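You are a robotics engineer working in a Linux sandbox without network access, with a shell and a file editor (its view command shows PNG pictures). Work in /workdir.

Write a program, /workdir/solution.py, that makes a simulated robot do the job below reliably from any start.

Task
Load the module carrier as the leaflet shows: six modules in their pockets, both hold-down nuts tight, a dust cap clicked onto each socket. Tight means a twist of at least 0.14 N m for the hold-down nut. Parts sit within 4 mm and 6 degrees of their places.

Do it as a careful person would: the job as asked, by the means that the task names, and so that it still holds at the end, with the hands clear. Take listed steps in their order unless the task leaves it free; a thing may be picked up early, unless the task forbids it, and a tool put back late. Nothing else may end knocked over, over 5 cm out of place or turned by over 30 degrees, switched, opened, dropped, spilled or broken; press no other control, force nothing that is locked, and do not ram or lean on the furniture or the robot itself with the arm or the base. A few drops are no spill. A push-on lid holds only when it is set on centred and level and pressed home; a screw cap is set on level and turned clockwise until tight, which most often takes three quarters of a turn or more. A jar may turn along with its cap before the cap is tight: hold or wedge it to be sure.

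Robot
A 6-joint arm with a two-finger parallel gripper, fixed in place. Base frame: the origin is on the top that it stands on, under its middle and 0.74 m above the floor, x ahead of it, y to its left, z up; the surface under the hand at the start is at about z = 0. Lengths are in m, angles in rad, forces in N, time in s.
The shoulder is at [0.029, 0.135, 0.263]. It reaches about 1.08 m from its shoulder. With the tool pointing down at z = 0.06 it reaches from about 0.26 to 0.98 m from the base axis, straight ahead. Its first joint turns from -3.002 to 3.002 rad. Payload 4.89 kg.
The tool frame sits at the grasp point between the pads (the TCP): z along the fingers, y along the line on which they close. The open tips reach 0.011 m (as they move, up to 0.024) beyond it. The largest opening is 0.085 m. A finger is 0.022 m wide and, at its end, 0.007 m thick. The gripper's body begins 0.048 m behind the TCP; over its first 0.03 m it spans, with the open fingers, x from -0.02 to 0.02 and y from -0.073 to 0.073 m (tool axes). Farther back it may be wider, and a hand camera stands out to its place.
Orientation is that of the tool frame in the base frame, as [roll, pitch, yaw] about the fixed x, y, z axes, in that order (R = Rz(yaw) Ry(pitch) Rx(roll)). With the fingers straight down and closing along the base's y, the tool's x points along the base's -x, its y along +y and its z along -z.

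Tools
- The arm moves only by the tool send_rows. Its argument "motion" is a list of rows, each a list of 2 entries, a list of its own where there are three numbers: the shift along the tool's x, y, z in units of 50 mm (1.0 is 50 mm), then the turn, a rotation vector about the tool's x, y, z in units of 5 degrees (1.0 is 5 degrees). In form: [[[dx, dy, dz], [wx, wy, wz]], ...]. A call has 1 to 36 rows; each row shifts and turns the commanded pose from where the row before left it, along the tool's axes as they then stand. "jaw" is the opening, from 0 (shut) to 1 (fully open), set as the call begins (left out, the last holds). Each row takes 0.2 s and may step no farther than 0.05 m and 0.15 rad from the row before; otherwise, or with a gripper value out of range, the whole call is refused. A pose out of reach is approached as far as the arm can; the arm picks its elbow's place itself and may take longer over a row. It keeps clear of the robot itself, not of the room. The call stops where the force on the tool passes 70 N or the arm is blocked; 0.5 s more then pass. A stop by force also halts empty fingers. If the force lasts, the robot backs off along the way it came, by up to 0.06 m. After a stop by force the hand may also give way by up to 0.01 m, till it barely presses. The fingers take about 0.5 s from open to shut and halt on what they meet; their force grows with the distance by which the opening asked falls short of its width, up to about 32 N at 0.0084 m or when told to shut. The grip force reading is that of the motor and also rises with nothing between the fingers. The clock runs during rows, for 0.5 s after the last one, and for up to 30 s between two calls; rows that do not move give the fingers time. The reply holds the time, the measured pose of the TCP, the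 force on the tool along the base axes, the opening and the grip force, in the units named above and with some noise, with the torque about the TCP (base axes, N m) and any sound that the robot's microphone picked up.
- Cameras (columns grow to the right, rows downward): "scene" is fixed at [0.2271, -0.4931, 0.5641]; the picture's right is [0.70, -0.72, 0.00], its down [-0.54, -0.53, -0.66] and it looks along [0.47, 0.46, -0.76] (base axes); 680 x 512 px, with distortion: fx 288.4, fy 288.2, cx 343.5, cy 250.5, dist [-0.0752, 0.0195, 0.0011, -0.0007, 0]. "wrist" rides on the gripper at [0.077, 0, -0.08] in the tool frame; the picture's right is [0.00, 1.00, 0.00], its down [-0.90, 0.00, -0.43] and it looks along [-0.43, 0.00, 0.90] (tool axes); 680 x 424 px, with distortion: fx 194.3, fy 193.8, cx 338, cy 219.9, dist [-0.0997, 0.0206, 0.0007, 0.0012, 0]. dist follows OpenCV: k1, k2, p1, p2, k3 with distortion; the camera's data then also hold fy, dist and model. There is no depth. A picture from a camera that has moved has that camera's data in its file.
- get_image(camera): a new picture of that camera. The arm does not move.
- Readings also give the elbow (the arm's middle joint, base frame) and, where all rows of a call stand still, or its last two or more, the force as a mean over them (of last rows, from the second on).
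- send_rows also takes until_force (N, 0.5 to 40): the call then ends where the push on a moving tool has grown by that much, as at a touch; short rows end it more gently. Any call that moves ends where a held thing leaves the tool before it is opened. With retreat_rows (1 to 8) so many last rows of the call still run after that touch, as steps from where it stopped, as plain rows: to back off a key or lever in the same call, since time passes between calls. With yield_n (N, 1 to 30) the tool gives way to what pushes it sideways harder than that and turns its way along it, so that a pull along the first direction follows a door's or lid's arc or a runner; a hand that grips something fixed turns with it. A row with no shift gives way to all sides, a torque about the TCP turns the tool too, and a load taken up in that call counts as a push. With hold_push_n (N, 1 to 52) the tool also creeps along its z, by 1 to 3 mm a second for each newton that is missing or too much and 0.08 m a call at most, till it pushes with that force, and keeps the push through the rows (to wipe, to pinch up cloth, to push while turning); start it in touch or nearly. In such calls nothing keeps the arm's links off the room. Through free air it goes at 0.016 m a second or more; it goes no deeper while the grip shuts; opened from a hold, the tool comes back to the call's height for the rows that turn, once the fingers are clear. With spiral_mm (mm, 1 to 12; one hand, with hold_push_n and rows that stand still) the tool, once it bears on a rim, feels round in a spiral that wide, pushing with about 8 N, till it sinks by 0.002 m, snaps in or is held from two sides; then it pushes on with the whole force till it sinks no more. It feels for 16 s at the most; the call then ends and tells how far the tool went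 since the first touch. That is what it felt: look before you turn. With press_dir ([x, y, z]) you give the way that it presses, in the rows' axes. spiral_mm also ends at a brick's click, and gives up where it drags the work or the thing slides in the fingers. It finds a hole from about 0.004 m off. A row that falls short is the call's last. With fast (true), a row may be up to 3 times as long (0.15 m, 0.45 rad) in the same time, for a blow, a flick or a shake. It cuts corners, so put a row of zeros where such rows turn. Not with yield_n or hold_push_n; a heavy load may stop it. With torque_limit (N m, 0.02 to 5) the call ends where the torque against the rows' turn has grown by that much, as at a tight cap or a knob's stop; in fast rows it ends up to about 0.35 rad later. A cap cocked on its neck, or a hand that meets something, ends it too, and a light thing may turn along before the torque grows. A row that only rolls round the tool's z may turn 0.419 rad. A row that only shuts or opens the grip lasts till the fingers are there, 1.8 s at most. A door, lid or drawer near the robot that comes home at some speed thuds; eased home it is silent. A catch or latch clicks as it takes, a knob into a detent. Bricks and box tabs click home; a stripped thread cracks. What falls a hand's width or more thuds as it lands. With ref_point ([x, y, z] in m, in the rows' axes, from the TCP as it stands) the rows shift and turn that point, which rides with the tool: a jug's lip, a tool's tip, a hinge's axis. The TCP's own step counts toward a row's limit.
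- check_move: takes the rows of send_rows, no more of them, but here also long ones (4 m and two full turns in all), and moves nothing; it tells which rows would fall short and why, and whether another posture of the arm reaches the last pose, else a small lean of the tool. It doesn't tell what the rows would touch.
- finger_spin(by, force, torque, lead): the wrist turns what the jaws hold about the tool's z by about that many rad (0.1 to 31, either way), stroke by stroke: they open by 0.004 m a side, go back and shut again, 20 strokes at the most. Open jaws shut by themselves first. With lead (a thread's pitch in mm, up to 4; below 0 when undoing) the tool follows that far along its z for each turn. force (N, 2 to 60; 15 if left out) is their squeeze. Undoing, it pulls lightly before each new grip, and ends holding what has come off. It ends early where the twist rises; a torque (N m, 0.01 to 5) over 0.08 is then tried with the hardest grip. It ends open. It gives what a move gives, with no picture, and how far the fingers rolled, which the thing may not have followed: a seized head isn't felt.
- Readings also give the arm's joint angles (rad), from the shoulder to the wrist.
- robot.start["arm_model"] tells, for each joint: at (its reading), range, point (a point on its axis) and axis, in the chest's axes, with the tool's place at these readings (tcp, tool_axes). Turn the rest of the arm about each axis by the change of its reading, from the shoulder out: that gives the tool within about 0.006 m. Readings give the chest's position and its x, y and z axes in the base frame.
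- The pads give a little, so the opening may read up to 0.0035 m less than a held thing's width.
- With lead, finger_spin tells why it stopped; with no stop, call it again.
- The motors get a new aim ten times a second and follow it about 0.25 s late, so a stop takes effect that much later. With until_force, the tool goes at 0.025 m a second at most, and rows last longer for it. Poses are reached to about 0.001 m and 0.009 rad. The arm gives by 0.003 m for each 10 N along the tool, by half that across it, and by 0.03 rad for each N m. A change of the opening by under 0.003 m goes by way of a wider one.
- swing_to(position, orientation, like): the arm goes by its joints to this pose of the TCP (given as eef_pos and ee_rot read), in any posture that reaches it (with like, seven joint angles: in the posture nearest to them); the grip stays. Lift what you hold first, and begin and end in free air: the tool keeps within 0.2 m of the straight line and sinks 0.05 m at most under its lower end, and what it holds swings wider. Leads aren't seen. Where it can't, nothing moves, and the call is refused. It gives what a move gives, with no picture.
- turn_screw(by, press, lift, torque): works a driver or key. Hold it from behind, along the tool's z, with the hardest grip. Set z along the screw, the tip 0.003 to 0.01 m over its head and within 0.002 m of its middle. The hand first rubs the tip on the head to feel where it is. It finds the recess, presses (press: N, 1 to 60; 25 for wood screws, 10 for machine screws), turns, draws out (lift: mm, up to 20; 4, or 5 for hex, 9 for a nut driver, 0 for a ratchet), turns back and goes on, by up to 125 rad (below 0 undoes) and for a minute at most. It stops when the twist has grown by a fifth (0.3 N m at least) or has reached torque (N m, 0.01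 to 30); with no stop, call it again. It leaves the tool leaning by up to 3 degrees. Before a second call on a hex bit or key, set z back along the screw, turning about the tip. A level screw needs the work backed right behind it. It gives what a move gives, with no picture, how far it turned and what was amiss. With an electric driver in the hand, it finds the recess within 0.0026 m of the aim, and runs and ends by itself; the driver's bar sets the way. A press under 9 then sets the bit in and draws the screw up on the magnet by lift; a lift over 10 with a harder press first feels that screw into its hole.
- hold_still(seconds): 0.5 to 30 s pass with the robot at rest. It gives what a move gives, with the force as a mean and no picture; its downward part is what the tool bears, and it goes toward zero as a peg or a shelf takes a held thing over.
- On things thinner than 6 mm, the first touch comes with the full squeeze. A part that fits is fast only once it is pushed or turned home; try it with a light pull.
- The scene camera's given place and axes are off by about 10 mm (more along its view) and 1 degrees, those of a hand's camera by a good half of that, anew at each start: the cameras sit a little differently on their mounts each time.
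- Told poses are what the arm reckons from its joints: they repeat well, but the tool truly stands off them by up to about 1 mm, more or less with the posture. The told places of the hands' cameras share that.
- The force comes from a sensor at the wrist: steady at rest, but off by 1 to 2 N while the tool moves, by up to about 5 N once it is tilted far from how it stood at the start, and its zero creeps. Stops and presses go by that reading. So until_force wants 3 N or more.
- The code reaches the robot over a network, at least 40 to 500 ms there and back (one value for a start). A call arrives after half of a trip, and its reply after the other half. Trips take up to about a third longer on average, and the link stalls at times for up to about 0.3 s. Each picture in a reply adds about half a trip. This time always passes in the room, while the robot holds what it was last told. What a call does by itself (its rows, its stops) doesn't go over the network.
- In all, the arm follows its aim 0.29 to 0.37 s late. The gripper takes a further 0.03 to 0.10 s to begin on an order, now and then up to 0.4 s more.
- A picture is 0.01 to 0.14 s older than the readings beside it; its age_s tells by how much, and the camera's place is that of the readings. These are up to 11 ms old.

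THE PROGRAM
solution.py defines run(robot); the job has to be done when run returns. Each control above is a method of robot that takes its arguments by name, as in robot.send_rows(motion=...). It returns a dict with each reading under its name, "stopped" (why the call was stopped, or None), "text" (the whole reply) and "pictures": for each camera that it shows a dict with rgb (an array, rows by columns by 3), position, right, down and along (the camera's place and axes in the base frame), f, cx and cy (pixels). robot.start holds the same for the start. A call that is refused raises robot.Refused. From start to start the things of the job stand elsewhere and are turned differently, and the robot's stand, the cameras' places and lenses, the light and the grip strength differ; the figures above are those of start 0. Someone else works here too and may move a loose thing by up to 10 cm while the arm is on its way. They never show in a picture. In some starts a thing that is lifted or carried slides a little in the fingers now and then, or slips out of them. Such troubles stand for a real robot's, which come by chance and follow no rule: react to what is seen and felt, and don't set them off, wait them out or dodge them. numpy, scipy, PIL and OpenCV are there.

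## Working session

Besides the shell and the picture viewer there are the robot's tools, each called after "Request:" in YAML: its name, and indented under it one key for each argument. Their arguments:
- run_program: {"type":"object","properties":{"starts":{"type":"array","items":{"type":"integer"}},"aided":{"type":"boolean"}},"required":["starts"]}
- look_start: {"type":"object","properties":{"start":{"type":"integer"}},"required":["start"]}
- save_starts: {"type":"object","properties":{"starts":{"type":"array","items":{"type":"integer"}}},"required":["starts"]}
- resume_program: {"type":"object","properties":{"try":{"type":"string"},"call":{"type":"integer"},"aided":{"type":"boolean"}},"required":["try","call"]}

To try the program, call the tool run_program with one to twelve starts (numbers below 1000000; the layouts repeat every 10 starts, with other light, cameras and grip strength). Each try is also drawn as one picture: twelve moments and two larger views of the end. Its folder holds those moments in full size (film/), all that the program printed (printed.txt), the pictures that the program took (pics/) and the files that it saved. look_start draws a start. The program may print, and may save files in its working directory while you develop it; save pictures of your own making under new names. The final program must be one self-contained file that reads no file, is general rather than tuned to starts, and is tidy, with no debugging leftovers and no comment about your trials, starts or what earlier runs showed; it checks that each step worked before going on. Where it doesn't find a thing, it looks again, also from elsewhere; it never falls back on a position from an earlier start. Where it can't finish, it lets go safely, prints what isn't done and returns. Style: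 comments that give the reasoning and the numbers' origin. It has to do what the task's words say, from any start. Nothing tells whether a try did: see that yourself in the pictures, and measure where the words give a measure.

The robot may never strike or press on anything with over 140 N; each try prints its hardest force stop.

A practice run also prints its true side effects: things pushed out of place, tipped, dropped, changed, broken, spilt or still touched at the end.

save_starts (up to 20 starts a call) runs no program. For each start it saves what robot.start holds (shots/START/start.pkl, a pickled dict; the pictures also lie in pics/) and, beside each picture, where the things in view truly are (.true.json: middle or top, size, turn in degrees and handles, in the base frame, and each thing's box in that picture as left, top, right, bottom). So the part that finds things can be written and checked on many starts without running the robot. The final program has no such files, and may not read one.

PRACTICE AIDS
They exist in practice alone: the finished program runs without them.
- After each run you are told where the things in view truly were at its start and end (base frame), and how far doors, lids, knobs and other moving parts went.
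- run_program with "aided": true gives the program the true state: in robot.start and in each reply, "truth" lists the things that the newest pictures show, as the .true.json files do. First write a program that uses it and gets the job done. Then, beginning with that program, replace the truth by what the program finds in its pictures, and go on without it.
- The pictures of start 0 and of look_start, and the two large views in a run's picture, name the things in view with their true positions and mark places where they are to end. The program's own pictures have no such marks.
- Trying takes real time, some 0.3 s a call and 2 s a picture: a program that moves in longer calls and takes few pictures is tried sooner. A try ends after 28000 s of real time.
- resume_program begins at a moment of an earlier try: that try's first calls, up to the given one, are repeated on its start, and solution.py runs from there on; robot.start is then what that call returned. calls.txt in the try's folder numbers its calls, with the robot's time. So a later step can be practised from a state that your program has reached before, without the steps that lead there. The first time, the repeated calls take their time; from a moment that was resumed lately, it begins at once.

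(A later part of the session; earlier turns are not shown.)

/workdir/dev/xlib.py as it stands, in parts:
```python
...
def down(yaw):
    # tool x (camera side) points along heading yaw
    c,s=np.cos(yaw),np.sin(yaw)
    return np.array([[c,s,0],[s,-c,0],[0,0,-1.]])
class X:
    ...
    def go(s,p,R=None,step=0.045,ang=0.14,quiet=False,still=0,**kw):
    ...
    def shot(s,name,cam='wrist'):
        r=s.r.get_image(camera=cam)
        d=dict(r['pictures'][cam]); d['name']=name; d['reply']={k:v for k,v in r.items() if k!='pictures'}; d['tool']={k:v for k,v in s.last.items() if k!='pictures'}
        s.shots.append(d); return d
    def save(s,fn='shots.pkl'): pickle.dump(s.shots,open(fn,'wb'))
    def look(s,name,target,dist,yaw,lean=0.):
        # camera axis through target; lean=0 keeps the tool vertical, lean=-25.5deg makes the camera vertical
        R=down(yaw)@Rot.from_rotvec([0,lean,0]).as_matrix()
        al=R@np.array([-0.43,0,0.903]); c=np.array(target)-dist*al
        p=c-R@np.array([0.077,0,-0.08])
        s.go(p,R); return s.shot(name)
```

View /tmp/a.png

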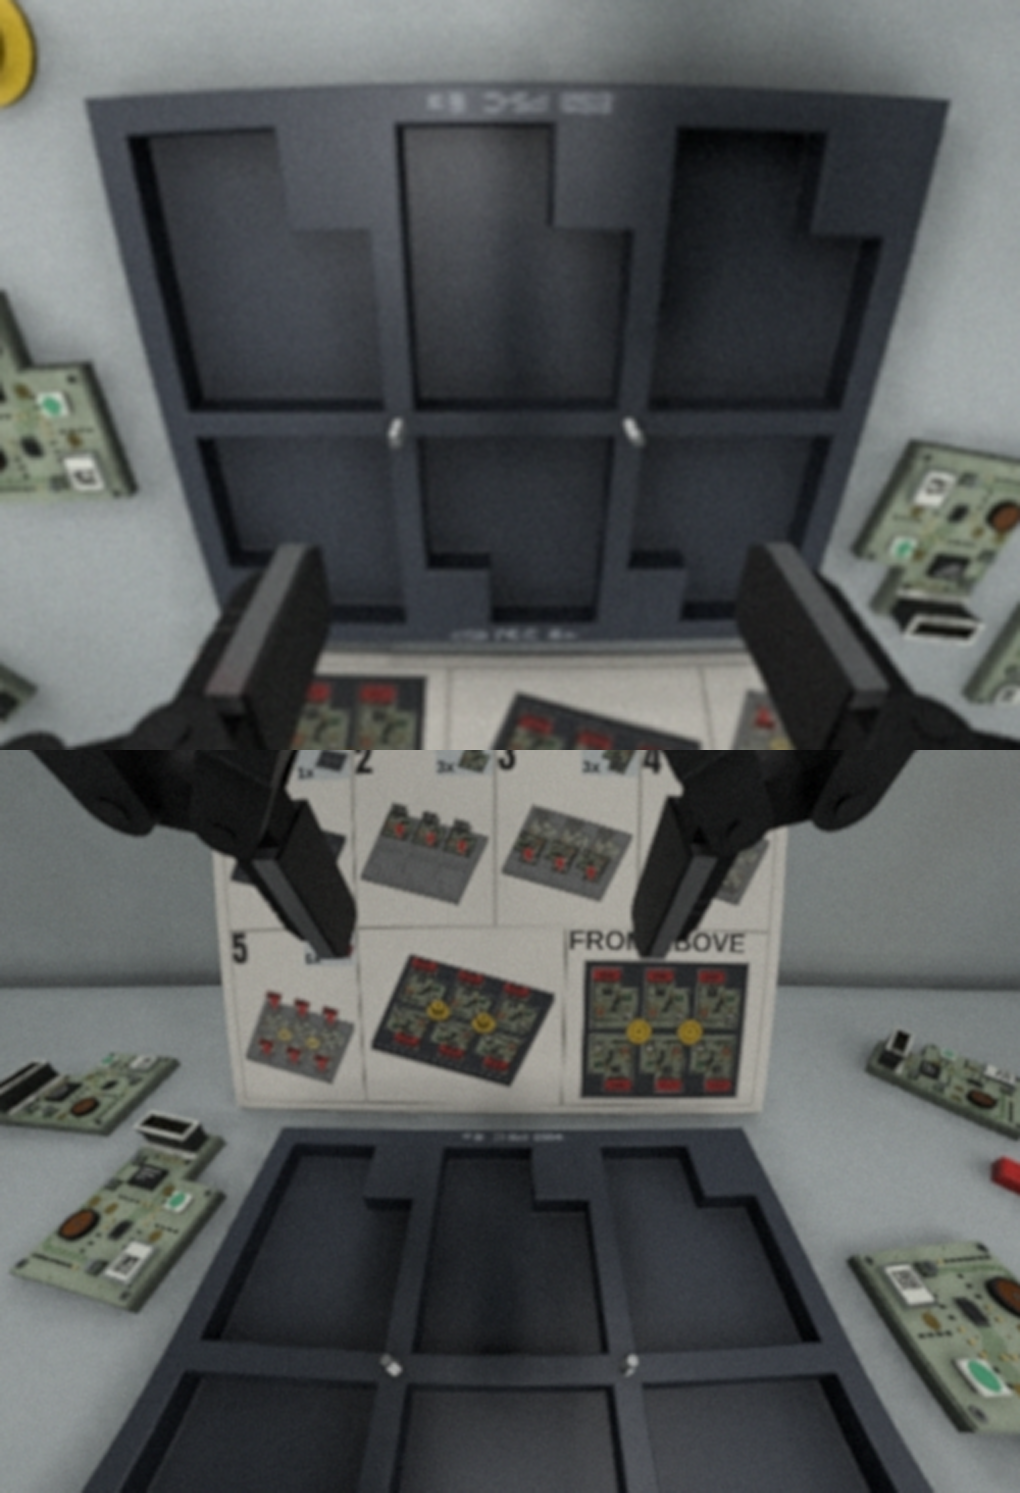

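View /workdir/runs/002_start0/film.png

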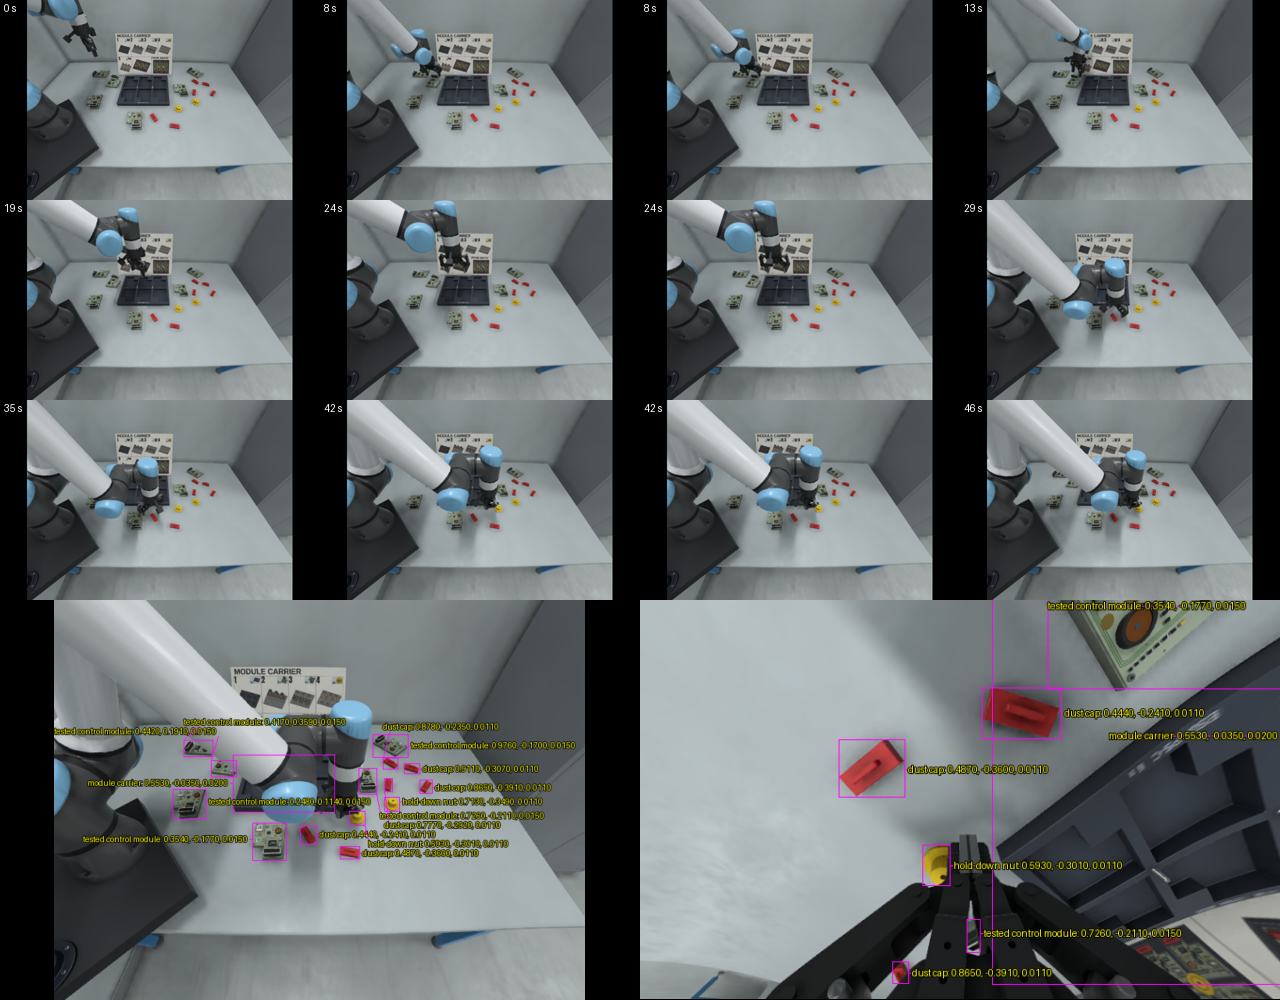

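```bash
cd /workdir; python3 -c "
import pickle, json, numpy as np
from scipy.spatial.transform import Rotation as Rot
np.set_printoptions(precision=4,suppress=True,linewidth=200)
for i in range(20):
    s=pickle.load(open(f'shots/{i}/start.pkl','rb'))
    t=json.load(open(f'shots/{i}/pics/000_scene.true.json'))['things']
    w=s['pictures']['wrist']; R=Rot.from_euler('xyz',s['ee_rot']).as_matrix()
    lf=[ (x['centre'],x['yaw']) for x in t if x['name']=='leaflet']
    print(i,s['chest position'],s['arm_model']['point'][0],np.array(s['joint angles'])[[0,1,3,4,5,6]],R.T@(w['position']-s['eef_pos']),R.T@w['along'],w['cx'],w['cy'],w['dist'][0],t[0]['centre'][:2],lf)
"
cat > dev/e2.py <<'EOF'
def run(robot):
    x=X(robot); D=np.radians
    m=[0.354,-0.177,0.012]
    x.go([0.4,-0.15,0.2],down(D(180)))
    for k,y in enumerate([48,138,228,318]):
        x.look('mod%d'%k,m,0.125,D(y))
        x.look('modv%d'%k,m,0.15,D(y),D(25))
    x.look('mods0',m,0.16,D(318),D(-30))
    x.look('mods1',m,0.16,D(228),D(-30))
    x.look('mods2',m,0.16,D(138),D(-30))
    x.look('mods3',m,0.16,D(48),D(-30))
    sk=[0.333,-0.221,0.03]
    x.look('sock0',sk,0.115,D(48),D(0))
    x.look('sock1',sk,0.115,D(138),D(0))
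    x.go([0.45,-0.1,0.15],down(D(138)))
    c=np.array([0.553,-0.035,0.02])
    for k,y in enumerate([45,135,225,315]):
        x.look('car%d'%k,c,0.24,D(y))
        x.look('carn%d'%k,c,0.14,D(y))
    x.go([0.45,-0.25,0.15],down(D(257)))
    for k,y in enumerate([347,257,167,77]):
        x.look('cap%d'%k,[0.487,-0.36,0.015],0.12,D(y-43))
    x.look('caps0',[0.487,-0.36,0.015],0.14,D(124),D(-30))
    x.look('caps1',[0.487,-0.36,0.015],0.14,D(214),D(-30))
    x.go(x.p+[0,0,0.05])
    for k,y in enumerate([300,210,120]):
        x.look('nut%d'%k,[0.593,-0.301,0.015],0.12,D(y))
    x.look('nuts',[0.593,-0.301,0.015],0.14,D(150),D(-30))
    x.go([0.55,-0.45,0.15],down(D(180)))
    for j in [1,0.75,0.5,0.25,0.12,0]:
        x.go(x.p,jaw=j,still=4); x.shot('jaw%.2f'%j)
    x.go([0.3,-0.3,0.2],down(D(135)),jaw=1)
    for k,(p,y) in enumerate([([0.3,-0.3,0.2],-45+360),([0.2,-0.35,0.1],290),([0.4,-0.1,0.1],350)]):
        x.go(p,down(D(y))); x.shot('plate%d'%k)
    x.go([0.4,0.1,0.2],down(D(180)))
    for k,(p,y) in enumerate([([0.35,0.3,0.2],45),([0.2,0.35,0.12],70)]):
        x.go(p,down(D(y))); x.shot('plate%d'%(k+3))
    x.shot('scene','scene')
    x.save()
EOF
cat dev/xlib.py dev/e2.py > solution.py
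```

```text
0 [0.0, -0.0, 0.263] [0.06, 0.0, 0.0] [ 0.225 -0.185  2.246  2.061  1.571  0.225] [ 0.0764 -0.0001 -0.0803] [-0.4301  0.0003  0.9027] 338.0 219.9 -0.0997 [0.553, -0.035] [([0.728, 0.16, 0.133], -45.0)]
1 [-0.0001, -0.0002, 0.263] [0.06, 0.0, 0.0] [-1.21  -0.068  2.002  1.936  1.569 -1.211] [ 0.0775 -0.0001 -0.0805] [-0.4298 -0.0015  0.903 ] 338.0 219.9 -0.0997 [0.537, -0.05] []
2 [0.0, 0.0001, 0.263] [0.06, 0.0, 0.0] [-1.1   -0.098  2.122  2.025  1.571 -1.1  ] [ 0.0768 -0.0003 -0.0802] [-0.4305 -0.0006  0.9026] 338.0 219.9 -0.0997 [0.515, -0.112] []
3 [0.0, 0.0, 0.2629] [0.06, 0.0, 0.0] [-1.211 -0.077  2.1    2.021  1.573 -1.213] [ 0.0774  0.0006 -0.0801] [-0.4312 -0.0015  0.9023] 338.0 219.9 -0.0997 [0.349, -0.295] [([0.623, -0.302, 0.133], -88.0)]
4 [0.0002, 0.0001, 0.2632] [0.06, 0.0, 0.0] [-0.555 -0.178  2.164  1.984  1.571 -0.555] [ 0.0765  0.0006 -0.0804] [-0.4311 -0.0017  0.9023] 338.0 219.9 -0.0997 [0.47, 0.027] [([0.698, 0.189, 0.133], -46.0)]
5 [-0.0001, 0.0001, 0.263] [0.06, 0.0, 0.0] [-1.496  0.052  1.986  2.037  1.571 -1.494] [ 0.0765  0.0003 -0.0803] [-0.4292 -0.001   0.9032] 338.0 219.9 -0.0997 [0.332, -0.418] [([0.634, -0.415, 0.133], -90.0)]
6 [-0.0, 0.0001, 0.2629] [0.06, 0.0, 0.0] [ 0.911 -0.023  1.913  1.89   1.571  0.911] [ 0.0769 -0.0003 -0.0802] [-0.4304  0.0019  0.9026] 338.0 219.9 -0.0997 [0.675, 0.214] []
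7 [0.0, 0.0001, 0.2629] [0.06, 0.0, 0.0] [-1.534  0.318  1.592  1.909  1.571 -1.536] [ 0.0775 -0.     -0.0803] [-0.4297 -0.0009  0.9029] 338.0 219.9 -0.0997 [0.218, -0.352] []
8 [-0.0014, 0.0016, 0.263] [0.06, 0.0, 0.0] [-0.578  0.019  1.815  1.834  1.571 -0.578] [ 0.0771  0.0003 -0.0802] [-0.4294  0.0008  0.9032] 338.0 219.9 -0.0997 [0.402, -0.225] [([0.695, 0.12, 0.133], -44.0)]
9 [-0.0001, 0.0, 0.263] [0.06, 0.0, 0.0] [-0.81  -0.023  2.14   2.117  1.571 -0.81 ] [ 0.0774  0.0002 -0.0803] [-0.43    0.0005  0.9028] 338.0 219.9 -0.0997 [0.307, -0.341] [([0.569, -0.287, 0.133], -89.0)]
10 [0.0001, 0.0, 0.263] [0.06, 0.0, 0.0] [-0.485 -0.077  1.995  1.918  1.571 -0.485] [ 0.0765  0.0003 -0.0804] [-0.4298 -0.0004  0.903 ] 338.0 219.9 -0.0997 [0.553, -0.035] [([0.728, 0.16, 0.133], -45.0)]
11 [-0.0002, 0.0, 0.263] [0.06, 0.0, 0.0] [-1.119  0.019  1.848  1.869  1.571 -1.119] [ 0.0768 -0.     -0.0801] [-0.43   -0.0009  0.9028] 338.0 219.9 -0.0997 [0.537, -0.05] []
12 [0.0001, 0.0002, 0.2631] [0.06, 0.0, 0.0] [-1.356 -0.178  2.084  1.906  1.571 -1.358] [ 0.077   0.     -0.0803] [-0.4295  0.0012  0.903 ] 338.0 219.9 -0.0997 [0.515, -0.112] []
13 [-0.0001, 0.0, 0.263] [0.06, 0.0, 0.0] [-1.986  0.759  1.011  1.77   1.571 -1.986] [ 0.0772  0.0004 -0.0805] [-0.4317 -0.0015  0.902 ] 338.0 219.9 -0.0997 [0.349, -0.295] []
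14 [0.0002, 0.0, 0.263] [0.06, 0.0, 0.0] [-0.113  0.052  1.963  2.014  1.571 -0.112] [ 0.0765 -0.0004 -0.0801] [-0.4305  0.0001  0.9026] 338.0 219.9 -0.0997 [0.47, 0.027] [([0.698, 0.189, 0.133], -46.0)]
15 [-0.0001, 0.0002, 0.2631] [0.06, 0.0, 0.0] [-1.635  0.262  1.648  1.911  1.571 -1.634] [ 0.0768 -0.     -0.0801] [-0.4306 -0.0008  0.9025] 338.0 219.9 -0.0997 [0.332, -0.418] []
16 [-0.0001, -0.0, 0.2629] [0.06, 0.0, 0.0] [-0.892 -0.096  2.176  2.08   1.571 -0.89 ] [ 0.0773  0.0003 -0.0804] [-0.4301  0.0009  0.9028] 338.0 219.9 -0.0997 [0.675, 0.214] []
17 [0.0, 0.0001, 0.263] [0.06, 0.0, 0.0] [-1.628  0.199  1.714  1.915  1.571 -1.628] [ 0.0764  0.0002 -0.0802] [-0.4311  0.0014  0.9023] 338.0 219.9 -0.0997 [0.218, -0.352] []
18 [0.0001, -0.0001, 0.2632] [0.06, 0.0, 0.0] [-0.602 -0.4    2.321  1.922  1.571 -0.604] [ 0.0767  0.0004 -0.0802] [-0.431  -0.0013  0.9024] 338.0 219.9 -0.0997 [0.404, -0.227] [([0.696, 0.119, 0.133], -44.0)]
19 [-0.0001, -0.0001, 0.2632] [0.06, 0.0, 0.0] [-0.808  0.049  1.915  1.963  1.571 -0.808] [ 0.0769 -0.0008 -0.0803] [-0.4298  0.0013  0.9029] 338.0 219.9 -0.0997 [0.307, -0.341] [([0.569, -0.287, 0.133], -89.0)]
```

Request:
run_program:
  starts: [10]

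```text
start 10: the program ran to its end; ended at 119 s after 94 calls; force stops 0; side effects: none; picture: runs/003_start10/film.png
truly, at the start (base frame, m): module carrier middle [0.553, -0.035, 0.02], turned -45.0 degrees; tested control module middle [0.354, -0.177, 0.015], turned 138.0 degrees; tested control module middle [0.248, 0.114, 0.015], turned 141.0 degrees; tested control module middle [0.442, 0.191, 0.015], turned -55.0 degrees; tested control module middle [0.417, 0.359, 0.015], turned 41.0 degrees; tested control module middle [0.726, -0.211, 0.015], turned 138.0 degrees; tested control module middle [0.976, -0.17, 0.015], turned -2.0 degrees; dust cap middle [0.878, -0.235, 0.011], turned -91.0 degrees; dust cap middle [0.777, -0.292, 0.011], turned -152.0 degrees; dust cap middle [0.911, -0.307, 0.011], turned -70.0 degrees; dust cap middle [0.444, -0.241, 0.011], turned 77.0 degrees; dust cap middle [0.865, -0.391, 0.011], turned 5.0 degrees; dust cap middle [0.487, -0.36, 0.011], turned -56.0 degrees; hold-down nut middle [0.593, -0.301, 0.011], turned -146.0 degrees; hold-down nut middle [0.713, -0.349, 0.011], turned 70.0 degrees; leaflet middle [0.728, 0.16, 0.133], turned -45.0 degrees
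truly, at the end (base frame, m): module carrier middle [0.553, -0.035, 0.02], turned -45.0 degrees; tested control module middle [0.354, -0.177, 0.015], turned 138.0 degrees; tested control module middle [0.248, 0.114, 0.015], turned 141.0 degrees; tested control module middle [0.442, 0.191, 0.015], turned -55.0 degrees; tested control module middle [0.417, 0.359, 0.015], turned 41.0 degrees; tested control module middle [0.726, -0.211, 0.015], turned 138.0 degrees; tested control module middle [0.976, -0.17, 0.015], turned -2.0 degrees; dust cap middle [0.878, -0.235, 0.011], turned -91.0 degrees; dust cap middle [0.777, -0.292, 0.011], turned -152.0 degrees; dust cap middle [0.911, -0.307, 0.011], turned -70.0 degrees; dust cap middle [0.444, -0.241, 0.011], turned 77.0 degrees; dust cap middle [0.865, -0.391, 0.011], turned 5.0 degrees; dust cap middle [0.487, -0.36, 0.011], turned -56.0 degrees; hold-down nut middle [0.593, -0.301, 0.011], turned -146.0 degrees; hold-down nut middle [0.713, -0.349, 0.011], turned 70.0 degrees
 0.4  0.  -1.1] deg [ 0.49  0.4  -0.12] F [-0.2, 0.1, 0.5] T [-0.03, -0.04, 0.0] op 0.0851 0.1 stop None pics [] t 80.4
go [ 0.6057 -0.323   0.0434] err mm [ 0.5 -0.5 -0.4] deg [ 0.26 -0.23 -0.09] F [0.0, 0.7, 0.1] T [-0.08, 0.01, 0.02] op 0.0851 0.1 stop None pics [] t 83.6
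go [ 0.5855 -0.2967  0.0636] err mm [ 0.1 -0.  -0.3] deg [ 0.35 -0.31 -0.25] F [-0.2, -1.2, 0.9] T [0.18, 0.04, 0.08] op 0.0851 0.1 stop None pics [] t 85.7
go [ 0.55 -0.45  0.15] err mm [-0.7  0.6  0.8] deg [0.49 0.   0.03] F [0.0, 0.2, -0.1] T [-0.02, 0.0, -0.01] op 0.0851 0.1 stop None pics [] t 87.7
go [ 0.55 -0.45  0.15] err mm [0.4 0.7 0.8] deg [0.38 0.   0.03] F [-0.3, 0.5, 0.2] T [-0.06, -0.03, 0.01] op 0.0851 0.1 stop None pics [] t 89.5
go [ 0.55 -0.45  0.15] err mm [0.4 0.8 0.8] deg [0.38 0.   0.03] F [-0.1, 0.2, -0.1] T [-0.03, -0.01, -0.02] op 0.0639 0.0 stop None pics [] t 91.5
go [ 0.55 -0.45  0.15] err mm [0.4 0.8 0.7] deg [0.38 0.   0.03] F [-0.3, 0.2, 0.3] T [-0.03, -0.07, 0.0] op 0.0421 0.0 stop None pics [] t 93.5
go [ 0.55 -0.45  0.15] err mm [0.4 0.8 0.7] deg [0.38 0.   0.03] F [-0.2, 0.5, 0.2] T [-0.05, -0.05, -0.01] op 0.0212 0.1 stop None pics [] t 95.6
go [ 0.55 -0.45  0.15] err mm [0.4 0.8 0.7] deg [0.38 0.   0.03] F [0.1, 0.1, 0.0] T [-0.02, -0.01, 0.0] op 0.0099 0.0 stop None pics [] t 97.6
go [ 0.55 -0.45  0.15] err mm [0.4 0.8 0.7] deg [0.38 0.   0.03] F [0.1, 0.1, 0.0] T [0.0, -0.02, 0.01] op 0.0 23.3 stop None pics [] t 99.9
go [ 0.3 -0.3  0.2] err mm [ 0.6  0.9 -0.8] deg [ 0.09 -0.52  0.13] F [0.1, -0.1, 0.1] T [0.01, 0.01, 0.01] op 0.0851 0.1 stop None pics [] t 102.1
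go [ 0.3 -0.3  0.2] err mm [ 1.5  1.2 -1.1] deg [-0.18  0.31 31.03] F [-0.4, -0.1, 0.3] T [0.02, -0.08, -0.01] op 0.0851 0.0 stop None pics [] t 106.8
go [ 0.2  -0.35  0.1 ] err mm [-10.4  59.2  -0.7] deg [-0.21  0.42 30.78] F [0.2, 0.0, 0.5] T [0.0, 0.01, 0.03] op 0.0851 0.0 stop None pics [] t 108.5
go [ 0.4 -0.1  0.1] err mm [-182.  -166.8   -0.9] deg [-0.53  0.29 79.5 ] F [-0.2, 0.1, 0.2] T [0.01, -0.05, 0.02] op 0.0851 0.1 stop None pics [] t 109.7
go [0.4 0.1 0.2] err mm [-1.2  1.3  0.7] deg [ 0.09  0.17 -0.09] F [-0.3, -0.2, 0.5] T [0.05, -0.06, 0.01] op 0.0851 0.0 stop None pics [] t 113.0
go [0.35 0.3  0.2 ] err mm [-1.1  0.9  0.8] deg [-0.09  0.   -0.21] F [0.0, -0.3, 0.1] T [0.04, 0.0, 0.01] op 0.0851 0.2 stop None pics [] t 117.1
go [0.2  0.35 0.12] err mm [-1.5  0.1  1.6] deg [-0.03 -0.11  0.04] F [0.3, 0.4, 0.7] T [-0.05, 0.03, 0.01] op 0.0851 0.0 stop None pics [] t 118.7
```

```bash
cd /workdir; cat > dev/v0.py <<'EOF'
import numpy as np, cv2, pickle
from scipy.spatial.transform import Rotation as Rot
class Cam:
    def __init__(s,pic,corr=np.zeros(6)):
        s.pic=pic; s.rgb=pic['rgb']
        R0=np.array([pic['right'],pic['down'],pic['along']]).T
        u,_,vt=np.linalg.svd(R0); s.R0=u@vt; s.t0=np.array(pic['position'],float)
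        s.f=np.array([pic['f'],pic.get('fy',pic['f'])]); s.c=np.array([pic['cx'],pic['cy']]); s.d=np.array(pic['dist'])
        s.set(corr)
    def set(s,corr):
        s.R=s.R0@Rot.from_rotvec(corr[3:6]).as_matrix(); s.t=s.t0+s.R0@corr[:3]
    def proj(s,P):
        Q=(np.asarray(P)-s.t)@s.R; z=np.maximum(Q[...,2],1e-4)
        x,y=Q[...,0]/z,Q[...,1]/z; r2=x*x+y*y; k1,k2,p1,p2,k3=s.d
        g=1+r2*(k1+r2*(k2+r2*k3))
        return np.stack([x*g+2*p1*x*y+p2*(r2+2*x*x),y*g+p1*(r2+2*y*y)+2*p2*x*y],-1)*s.f+s.c
    def ray(s,uv):
        K=np.array([[s.f[0],0,s.c[0]],[0,s.f[1],s.c[1]],[0,0,1]])
        n=cv2.undistortPointsIter(np.array(uv,float).reshape(-1,1,2),K,s.d,None,None,(3,50,1e-9)).reshape(-1,2)
        return np.c_[n,np.ones(len(n))]@s.R.T
    def hit(s,uv,z):
        d=s.ray(uv); return s.t+d*((z-s.t[2])/d[:,2])[:,None]
    def ortho(s,c,yaw,z,hw,hh,res):
        xs=np.arange(-hw,hw+1e-9,res); ys=np.arange(hh,-hh-1e-9,-res); X,Y=np.meshgrid(xs,ys)
        co,si=np.cos(yaw),np.sin(yaw)
        P=np.stack([c[0]+co*X-si*Y,c[1]+si*X+co*Y,X*0+z],-1); uv=s.proj(P).astype(np.float32)
        return cv2.remap(s.rgb,uv[...,0],uv[...,1],cv2.INTER_CUBIC)
def load(f): return {s['name']:s for s in pickle.load(open(f,'rb'))}
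def grid(ims,n,fn):
    h=max(i.shape[0] for i in ims); w=max(i.shape[1] for i in ims)
    ims=[np.pad(i,((0,h-i.shape[0]),(0,w-i.shape[1]),(0,0))) for i in ims]
    while len(ims)%n: ims.append(ims[0]*0)
    cv2.imwrite(fn,np.vstack([np.hstack(ims[i:i+n]) for i in range(0,len(ims),n)])[...,::-1])
def crop(rgb,c,hw,hh,f):
    x,y=int(c[0]),int(c[1]); im=np.pad(rgb,((300,300),(300,300),(0,0)))[y+300-hh:y+300+hh,x+300-hw:x+300+hw]
    return cv2.resize(im,None,fx=f,fy=f,interpolation=cv2.INTER_CUBIC)
EOF
cd dev; python3 -c "
from v0 import *
D=load('../runs/003_start10/shots.pkl')
ims=[crop(D[k]['rgb'],(338,215),85,55,4) for k in ['mods0','mods1','mods2','mods3']]+[crop(D[k]['rgb'],(338,215),57,37,6) for k in ['caps0','nuts']]
grid(ims,2,'/tmp/a.png')
"
```

```text
(no output)
```

View /tmp/a.png

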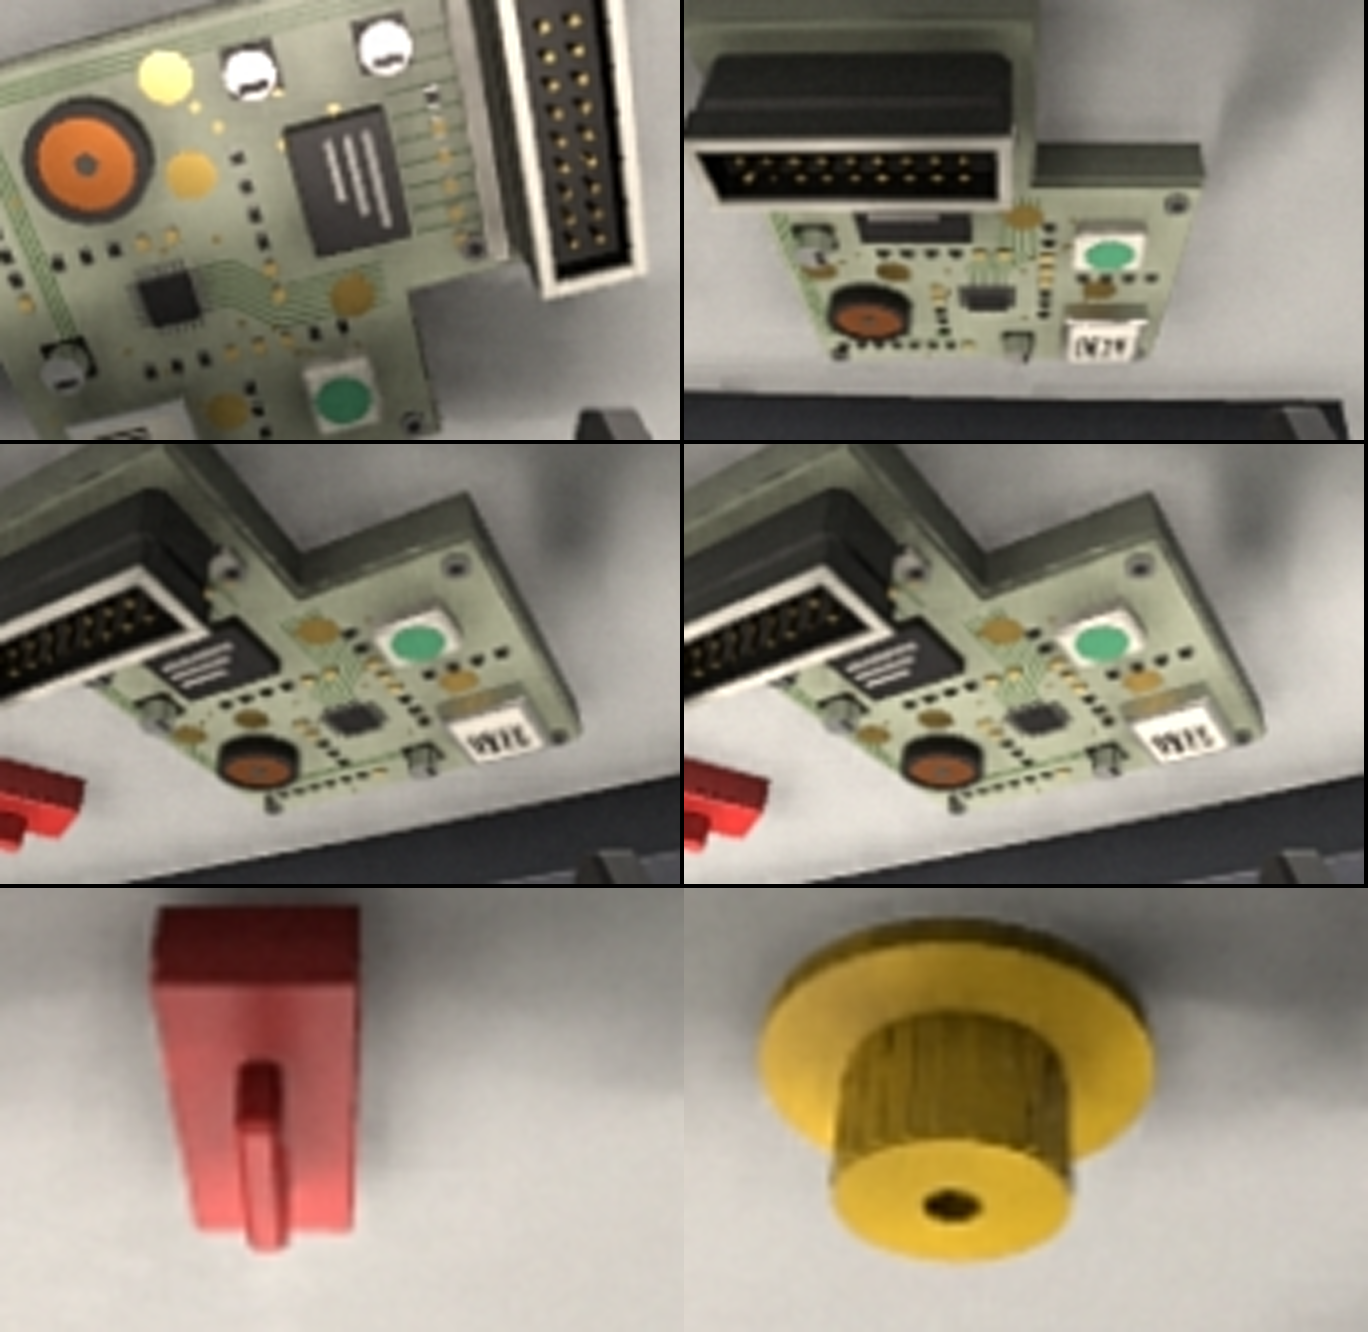

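```bash
cd /workdir/dev; python3 -c "
from v0 import *
D=load('../runs/003_start10/shots.pkl')
def gr(im,hw,hh,res,st):
    im=im.copy()
    for k in range(-20,21):
        x=int(round((k*st+hw)/res)); y=int(round((hh-k*st)/res)); col=(255,0,255) if k==0 else (0,255,255)
        o=im.copy(); cv2.line(o,(x,0),(x,3000),col); cv2.line(o,(0,y),(3000,y),col); im=cv2.addWeighted(o,.35,im,.65,0)
    return im
ims=[gr(Cam(D[k]).ortho((0.354,-0.177),np.radians(138),0.010,.06,.07,.0002),.06,.07,.0002,.01) for k in ['modv1','modv2']]
ims+=[gr(Cam(D[k]).ortho((0.553,-0.035),np.radians(-45),0.02,.18,.15,.0006),.18,.15,.0006,.02) for k in ['car2','car1']]
grid(ims,2,'/tmp/a.png')
"
```

```text
(no output)
```

View /tmp/a.png

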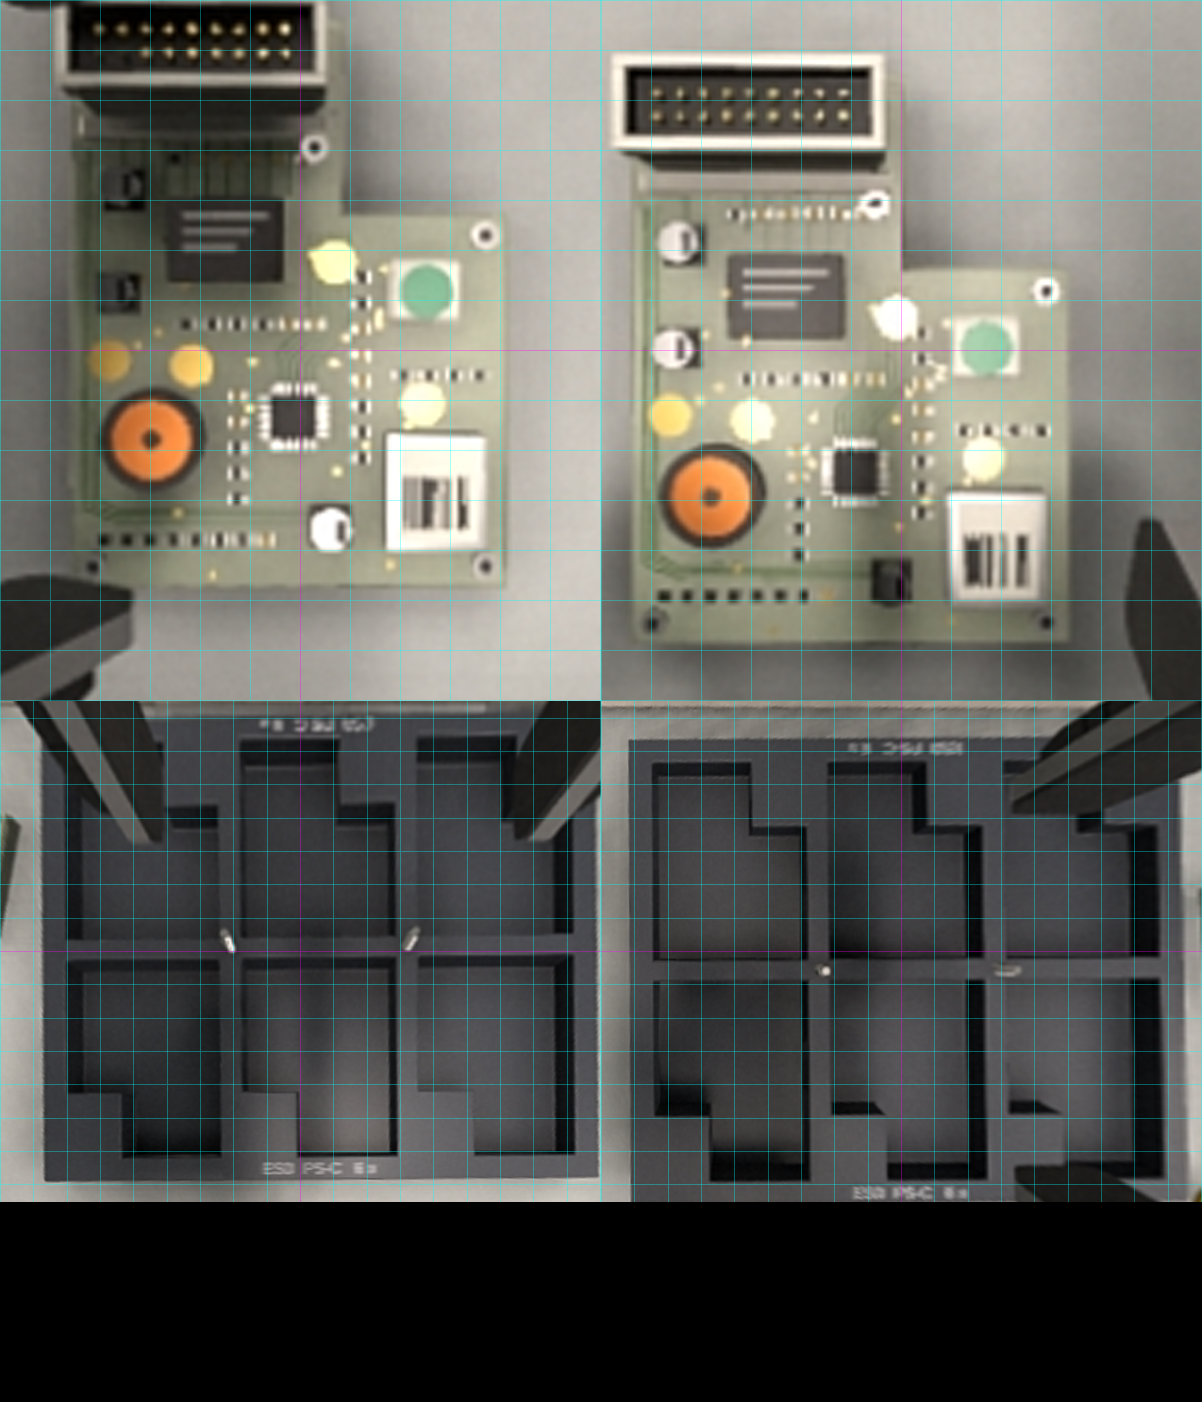

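```bash
cd /workdir/dev; cat > fit0.py <<'EOF'
from v0 import *
from scipy.optimize import least_squares
from scipy.ndimage import map_coordinates
np.set_printoptions(precision=3,suppress=True,linewidth=200)
# an edge group: points P, tangent T, side S (feature rises that way), channel, facing normal F (0 = none), tag
def seg(a,b,side,ch,n,face=(0,0,0),tag=''):
    a,b=np.array(a,float),np.array(b,float); t=np.linspace(0.12,0.88,n)[:,None]
    return dict(P=a+(b-a)*t,T=np.tile((b-a)/np.linalg.norm(b-a),(n,1)),S=np.tile(np.array(side,float),(n,1)),ch=np.full(n,ch),F=np.tile(np.array(face,float),(n,1)),tag=np.array([tag]*n))
def poly(pts,z,sign,ch,ns,face=0,tag=''):
    out=[]
    for i in range(len(pts)):
        a,b=np.array(pts[i],float),np.array(pts[(i+1)%len(pts)],float); d=(b-a)/np.linalg.norm(b-a); o=np.array([d[1],-d[0],0])
        out.append(seg([*a,z],[*b,z],o*sign,ch,ns[i] if hasattr(ns,'__len__') else ns,o*face,tag))
    return out
def rect(cx,cy,w,h): return [(cx-w/2,cy-h/2),(cx+w/2,cy-h/2),(cx+w/2,cy+h/2),(cx-w/2,cy+h/2)]
def circ(cx,cy,r,z,sign,ch,n,face=0,tag=''):
    a=np.arange(n)*2*np.pi/n; o=np.c_[np.cos(a),np.sin(a),a*0]
    return [dict(P=o*r+[cx,cy,z],T=np.c_[-o[:,1],o[:,0],a*0],S=o*sign,ch=np.full(n,ch),F=o*face,tag=np.array([tag]*n))]
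def cat(L): return {k:np.concatenate([g[k] for g in L]) for k in L[0]}
def chans(rgb):
    f=rgb.astype(np.float32); r,g,b=f[...,0],f[...,1],f[...,2]
    return [cv2.GaussianBlur(c,(0,0),0.6) for c in [(r+g+b)/3, r-g, (r+g)/2-b, r]]
def carrier(d):
    L=poly(rect(0,0,d['W'],d['H']),d['top'],1,0,[20,16,20,16],-1,'outer')+poly(rect(0,0,d['W'],d['H']),0,1,0,[20,16,20,16],1,'foot')
    for s in (1,-1):
        for c in (-1,0,1):
            w,y0,y1,nx,ny=d['pw']/2,d['y0'],d['y1'],d['nx'],d['ny']
            p=[(s*(x+c*d['pitch']),s*y) for x,y in [(-w,y0),(w,y0),(w,ny),(nx,ny),(nx,y1),(-w,y1)]]
            L+=poly(p,d['top'],1,0,[8,7,3,3,5,10],0,'rim')
            L+=poly(p,d['floor'],-1,0,[8,7,3,3,5,10],-1,'floor')
    return cat(L),[]
CAR=dict(W=324,H=272,top=20,floor=10,pw=90,y0=7,y1=123,nx=12,ny=85,pitch=104)
def module(d):
    w,h=d['W']/2,d['H']/2
    o=[(-w,-h),(w,-h),(w,d['ny']),(d['nx'],d['ny']),(d['nx'],h),(-w,h)]
    L=poly(o,d['t'],1,2*0+0,[10,8,4,4,6,12],-1,'x')[:0]
    L+=poly(o,d['t'],-1,2,[10,8,4,4,6,12],-1,'sil')
    L+=poly(o,d['t'],-1,0,[10,8,4,4,6,12],1,'topedge')
    L+=circ(d['cx'],d['cy'],d['cr'],d['cz'],-1,3,20,0,'coil')
    L+=circ(d['gx'],d['gy'],d['gr'],d['gz'],1,1,12,0,'dot')
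    L+=poly(rect(d['bx'],d['by'],d['bw'],d['bh']),d['bz'],1,0,5,-1,'chip')
    L+=poly(rect(d['lx'],d['ly'],d['lw'],d['lh']),d['lz'],-1,0,5,0,'label')
    L+=poly(rect(d['sx'],d['sy'],d['iw'],d['ih']),d['sz'],1,0,[12,4,12,4],0,'in')
    L+=poly(rect(d['sx'],d['sy'],d['ow'],d['oh']),d['sz'],-1,0,[12,4,12,4],1,'out')
    return cat(L),[(np.array([d['sx']-d['ow']/2+.3,d['sy']-d['oh']/2+.3,0]),np.array([d['sx']+d['ow']/2-.3,d['sy']+d['oh']/2-.3,d['sz']-.3]))]
MOD=dict(W=86,H=112,t=10,nx=10,ny=18,cx=-27,cy=-26.5,cr=8,cz=14,gx=26.5,gy=3,gr=5,gz=12,bx=-13.5,by=13,bw=23,bh=16.5,bz=12,lx=28,ly=-37,lw=19,lh=22,lz=13,sx=-16.5,sy=43,sz=30,iw=42,ih=12,ow=46,oh=16)
def cap(d):
    L=poly(rect(0,0,d['W'],d['H']),d['top'],-1,1,[14,6,14,6],-1,'sil')+poly(rect(0,0,d['W'],d['H']),d['top'],-1,3,[14,6,14,6],1,'topedge')+poly(rect(0,0,d['W'],d['H']),d['z0'],-1,1,[14,6,14,6],1,'foot')
    L+=poly(rect(0,0,d['rw'],d['rh']),d['rz'],-1,3,[8,2,8,2],1,'rib')
    return cat(L),[(np.array([-15,-3,0]),np.array([15,3,20.]))]*0
CAP=dict(W=52,H=22,top=12,z0=0,rw=28,rh=4,rz=21)
def nut(d):
    L=circ(0,0,d['R'],d['t'],-1,2,40,-1,'sil')+circ(0,0,d['R'],d['z0'],-1,2,40,1,'foot')+circ(0,0,d['r'],d['top'],-1,3,24,1,'hub')+circ(0,0,d['hole'],d['top'],1,3,12,0,'hole')
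    return cat(L),[(np.array([-13,-13,0]),np.array([13,13,21.]))]
NUT=dict(R=24,t=4,z0=0,r=13,top=22,hole=3)
def world(P,pose):
    c,s=np.cos(pose[2]),np.sin(pose[2]); return P@np.array([[c,s,0],[-s,c,0],[0,0,1]])*1e-3+[pose[0],pose[1],pose[3] if len(pose)>3 else 0]
def search(cam,E,boxes,pose,rng):
    c,s=np.cos(pose[2]),np.sin(pose[2]); Rm=np.array([[c,-s,0],[s,c,0],[0,0,1]])
    eye=(cam.t-[pose[0],pose[1],0])@Rm*1e3; v=eye-E['P']
    uv=cam.proj(world(E['P'],pose)); t=cam.proj(world(E['P']+E['T']*.1,pose))-uv; t/=np.linalg.norm(t,axis=1)[:,None]
    n=np.c_[t[:,1],-t[:,0]]; sd=cam.proj(world(E['P']+E['S']*.1,pose))-uv; n*=np.sign((n*sd).sum(1))[:,None]
    fd=(v*E['F']).sum(1)/np.linalg.norm(v,axis=1)
    ok=(fd>0.15)|(np.abs(E['F']).sum(1)==0)|((fd>0)&np.isin(E['tag'],['outer','sil','chip']))
    for lo,hi in boxes:
        a=(lo-E['P'])/v; b=(hi-E['P'])/v; t0=np.minimum(a,b).max(1); t1=np.maximum(a,b).min(1); ok&=~((t1>t0)&(t1>0))
    ok&=(uv[:,0]>10)&(uv[:,0]<670)&(uv[:,1]>10)&(uv[:,1]<414)&(((world(E['P'],pose)-cam.t)@cam.R[:,2])>0.03)
    ok&=~((uv[:,1]>255)&(np.abs(uv[:,0]-338)>50))&(uv[:,1]<350)
    if not hasattr(cam,'ch'): cam.ch=chans(cam.rgb)
    k=np.arange(-rng-1,rng+1.01,.25); prof=np.zeros((len(uv),len(k)))
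    for ci in range(4):
        m=E['ch']==ci
        for o in (-1.5,0,1.5):
            q=uv[m,None]+n[m,None]*k[None,:,None]+t[m,None]*o
            prof[m]+=map_coordinates(cam.ch[ci],[q[...,1],q[...,0]],order=1)/3
    g=prof[:,4:]-prof[:,:-4]; kk=k[2:-2]; j=np.clip(np.argmax(g*np.exp(-.5*(kk/(rng*1.2))**2),1),2,len(kk)-3); i=np.arange(len(j))
    a,b,c_=g[i,j-2],g[i,j],g[i,j+2]; den=a-2*b+c_; off=kk[j]+np.clip(0.25*(a-c_)/np.minimum(den,-1e-6),-.5,.5)
    ok&=(b>2.0)&(b>=a*.98)&(b>=c_*.98)
    return ok,uv+n*off[:,None],n,b
def solve(D,jobs,corr,free,rngs,percam=False,fixcorr=False):
    # jobs: list of dict(fn,dims,pose,names)
    cams={n:Cam(D[n]) for j in jobs for n in j['names']}; extra={n:np.zeros(6) for n in cams}
    def unpack(x):
        i=6; out=[]
        for j,f in zip(jobs,free):
            d=dict(j['dims']); pose=x[i:i+3]*1e-3; i+=3
            for k in f: d[k]=x[i]; i+=1
            out.append((d,pose))
        ex={n:(x[i+6*q:i+6*q+6]*1e-3 if percam else np.zeros(6)) for q,n in enumerate(cams)}
        return (corr if fixcorr else x[:6]*1e-3),out,ex
    x=np.concatenate([corr*1e3]+[np.r_[np.array(j['pose'])*1e3,[j['dims'][k] for k in f]] for j,f in zip(jobs,free)]+([np.zeros(6*len(cams))] if percam else []))
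    for rng in rngs:
        co,out,ex=unpack(x); M=[]
        for j,(d,pose) in zip(jobs,out):
            E,B=j['fn'](d)
            for n in j['names']: cams[n].set(co+ex[n]); M.append(search(cams[n],E,B,pose,rng))
        x0=x.copy()
        def res(x,split=False):
            co,out,ex=unpack(x); r=[]; it=iter(M)
            for j,(d,pose) in zip(jobs,out):
                E,B=j['fn'](d); W=world(E['P'],pose)
                for n in j['names']:
                    ok,q,nn,b=next(it); cams[n].set(co+ex[n]); e=((q[ok]-cams[n].proj(W[ok]))*nn[ok]).sum(1)
                    r.append((n,E['tag'][ok],e) if split else e*np.minimum(1,b[ok]/8))
            if split: return r
            return np.concatenate(r+[(x-x0)*0.02]+[ex[n]*np.array([1e3]*3+[5e2]*3)*.6 for n in cams])
        x=least_squares(res,x,loss='soft_l1' if rng>3 else 'cauchy',f_scale=max(.3,rng/6),max_nfev=8).x
    co,out,ex=unpack(x)
    for j,(d,pose) in zip(jobs,out): j['dims'],j['pose']=d,pose
    return co,res(x,True),ex,cams
def draw(cam,j,f=3):
    E,B=j['fn'](j['dims']); ok,q,n,b=search(cam,E,B,j['pose'],2); uv=cam.proj(world(E['P'],j['pose']))
    im=cv2.resize(cam.rgb,None,fx=f,fy=f,interpolation=cv2.INTER_CUBIC)
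    for p,o in zip(uv,ok):
        if abs(p).max()<2000: cv2.circle(im,tuple(((p+.5)*f-.5).round().astype(int)),1,(0,255,0) if o else (255,0,0),-1)
    lo=np.maximum(uv.min(0)-8,0).astype(int)*f; hi=(uv.max(0)+8).astype(int)*f
    return im[lo[1]:hi[1],lo[0]:hi[0]]
if __name__=='__main__':
    D=load('../runs/003_start10/shots.pkl'); R=np.radians
    jc=dict(fn=carrier,dims=CAR,pose=[.553,-.035,R(-45)],names=['car0','car1','car2','car3'])
    co,r,ex,cams=solve(D,[jc],np.array([.005,.005,0,0,0,0]),[[]],[14,10,6,4]); print(co*1e3,jc['pose'])
    jc['names']+=['carn0','carn1','carn2','carn3']
    co,r,ex,cams=solve(D,[jc],co,[['top','floor','pw','y0','y1','nx','ny','pitch']],[4,3,2],True); print(co*1e3,jc['pose'],{k:round(float(v),2) for k,v in jc['dims'].items()})
    for n,t,e in r: print(n,ex[n]*1e3,{str(k):(round(float(np.median(e[t==k])),2),round(float(np.median(abs(e[t==k]))),2)) for k in set(t)})
    pickle.dump((co,jc['dims'],jc['pose']),open('/tmp/c.pkl','wb'))
    grid([draw(cams[n],jc,2) for n in ['car1','car2']],2,'/tmp/a.png')
EOF
time python3 fit0.py
```

```text
[ -0.32   -2.452   3.321  -0.754  44.068 -69.124] [ 0.553 -0.035 -0.697]
[  2.437  -1.487   2.754   1.168  32.531 -46.521] [ 0.553 -0.036 -0.721] {'W': 324.0, 'H': 272.0, 'top': 22.51, 'floor': 6.15, 'pw': 90.65, 'y0': 5.69, 'y1': 122.27, 'nx': 13.21, 'ny': 84.33, 'pitch': 102.9}
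car0 [-0.354  0.126 -0.024 -0.528  1.767  0.95 ] {'floor': (0.14, 0.32), 'outer': (0.05, 0.1), 'rim': (0.08, 0.16)}
car1 [-0.01   0.122 -0.07  -0.261 -0.035 -0.605] {'floor': (0.22, 0.28), 'outer': (0.01, 0.09), 'rim': (0.06, 0.16)}
car2 [-0.281  0.097 -0.064 -0.061 -0.219 -0.523] {'floor': (-0.05, 0.19), 'outer': (-0.04, 0.1), 'rim': (0.0, 0.14)}
car3 [ 0.012  0.393 -0.026  1.663  0.927  0.425] {'floor': (0.27, 0.4), 'outer': (-0.02, 0.07), 'rim': (-0.01, 0.21)}
carn0 [ 2.102 -0.268 -0.008 -0.561  0.723  0.69 ] {'floor': (0.58, 0.66), 'outer': (0.08, 0.17), 'rim': (0.1, 0.18)}
carn1 [ 2.338 -0.069  0.239 -0.172 -0.409 -0.228] {'floor': (0.03, 0.24), 'outer': (-0.05, 0.06), 'rim': (0.15, 0.38)}
carn2 [ 2.36  -0.297  0.174  0.437 -0.953 -0.878] {'floor': (0.11, 0.28), 'outer': (0.1, 0.16), 'rim': (-0.1, 0.17)}
carn3 [ 2.427 -0.077 -0.189  2.172 -0.54   0.292] {'floor': (-0.07, 0.29), 'outer': (-0.04, 0.08), 'rim': (-0.08, 0.43)}
real	0m4.475s
user	0m6.576s
sys	0m0.180s
```

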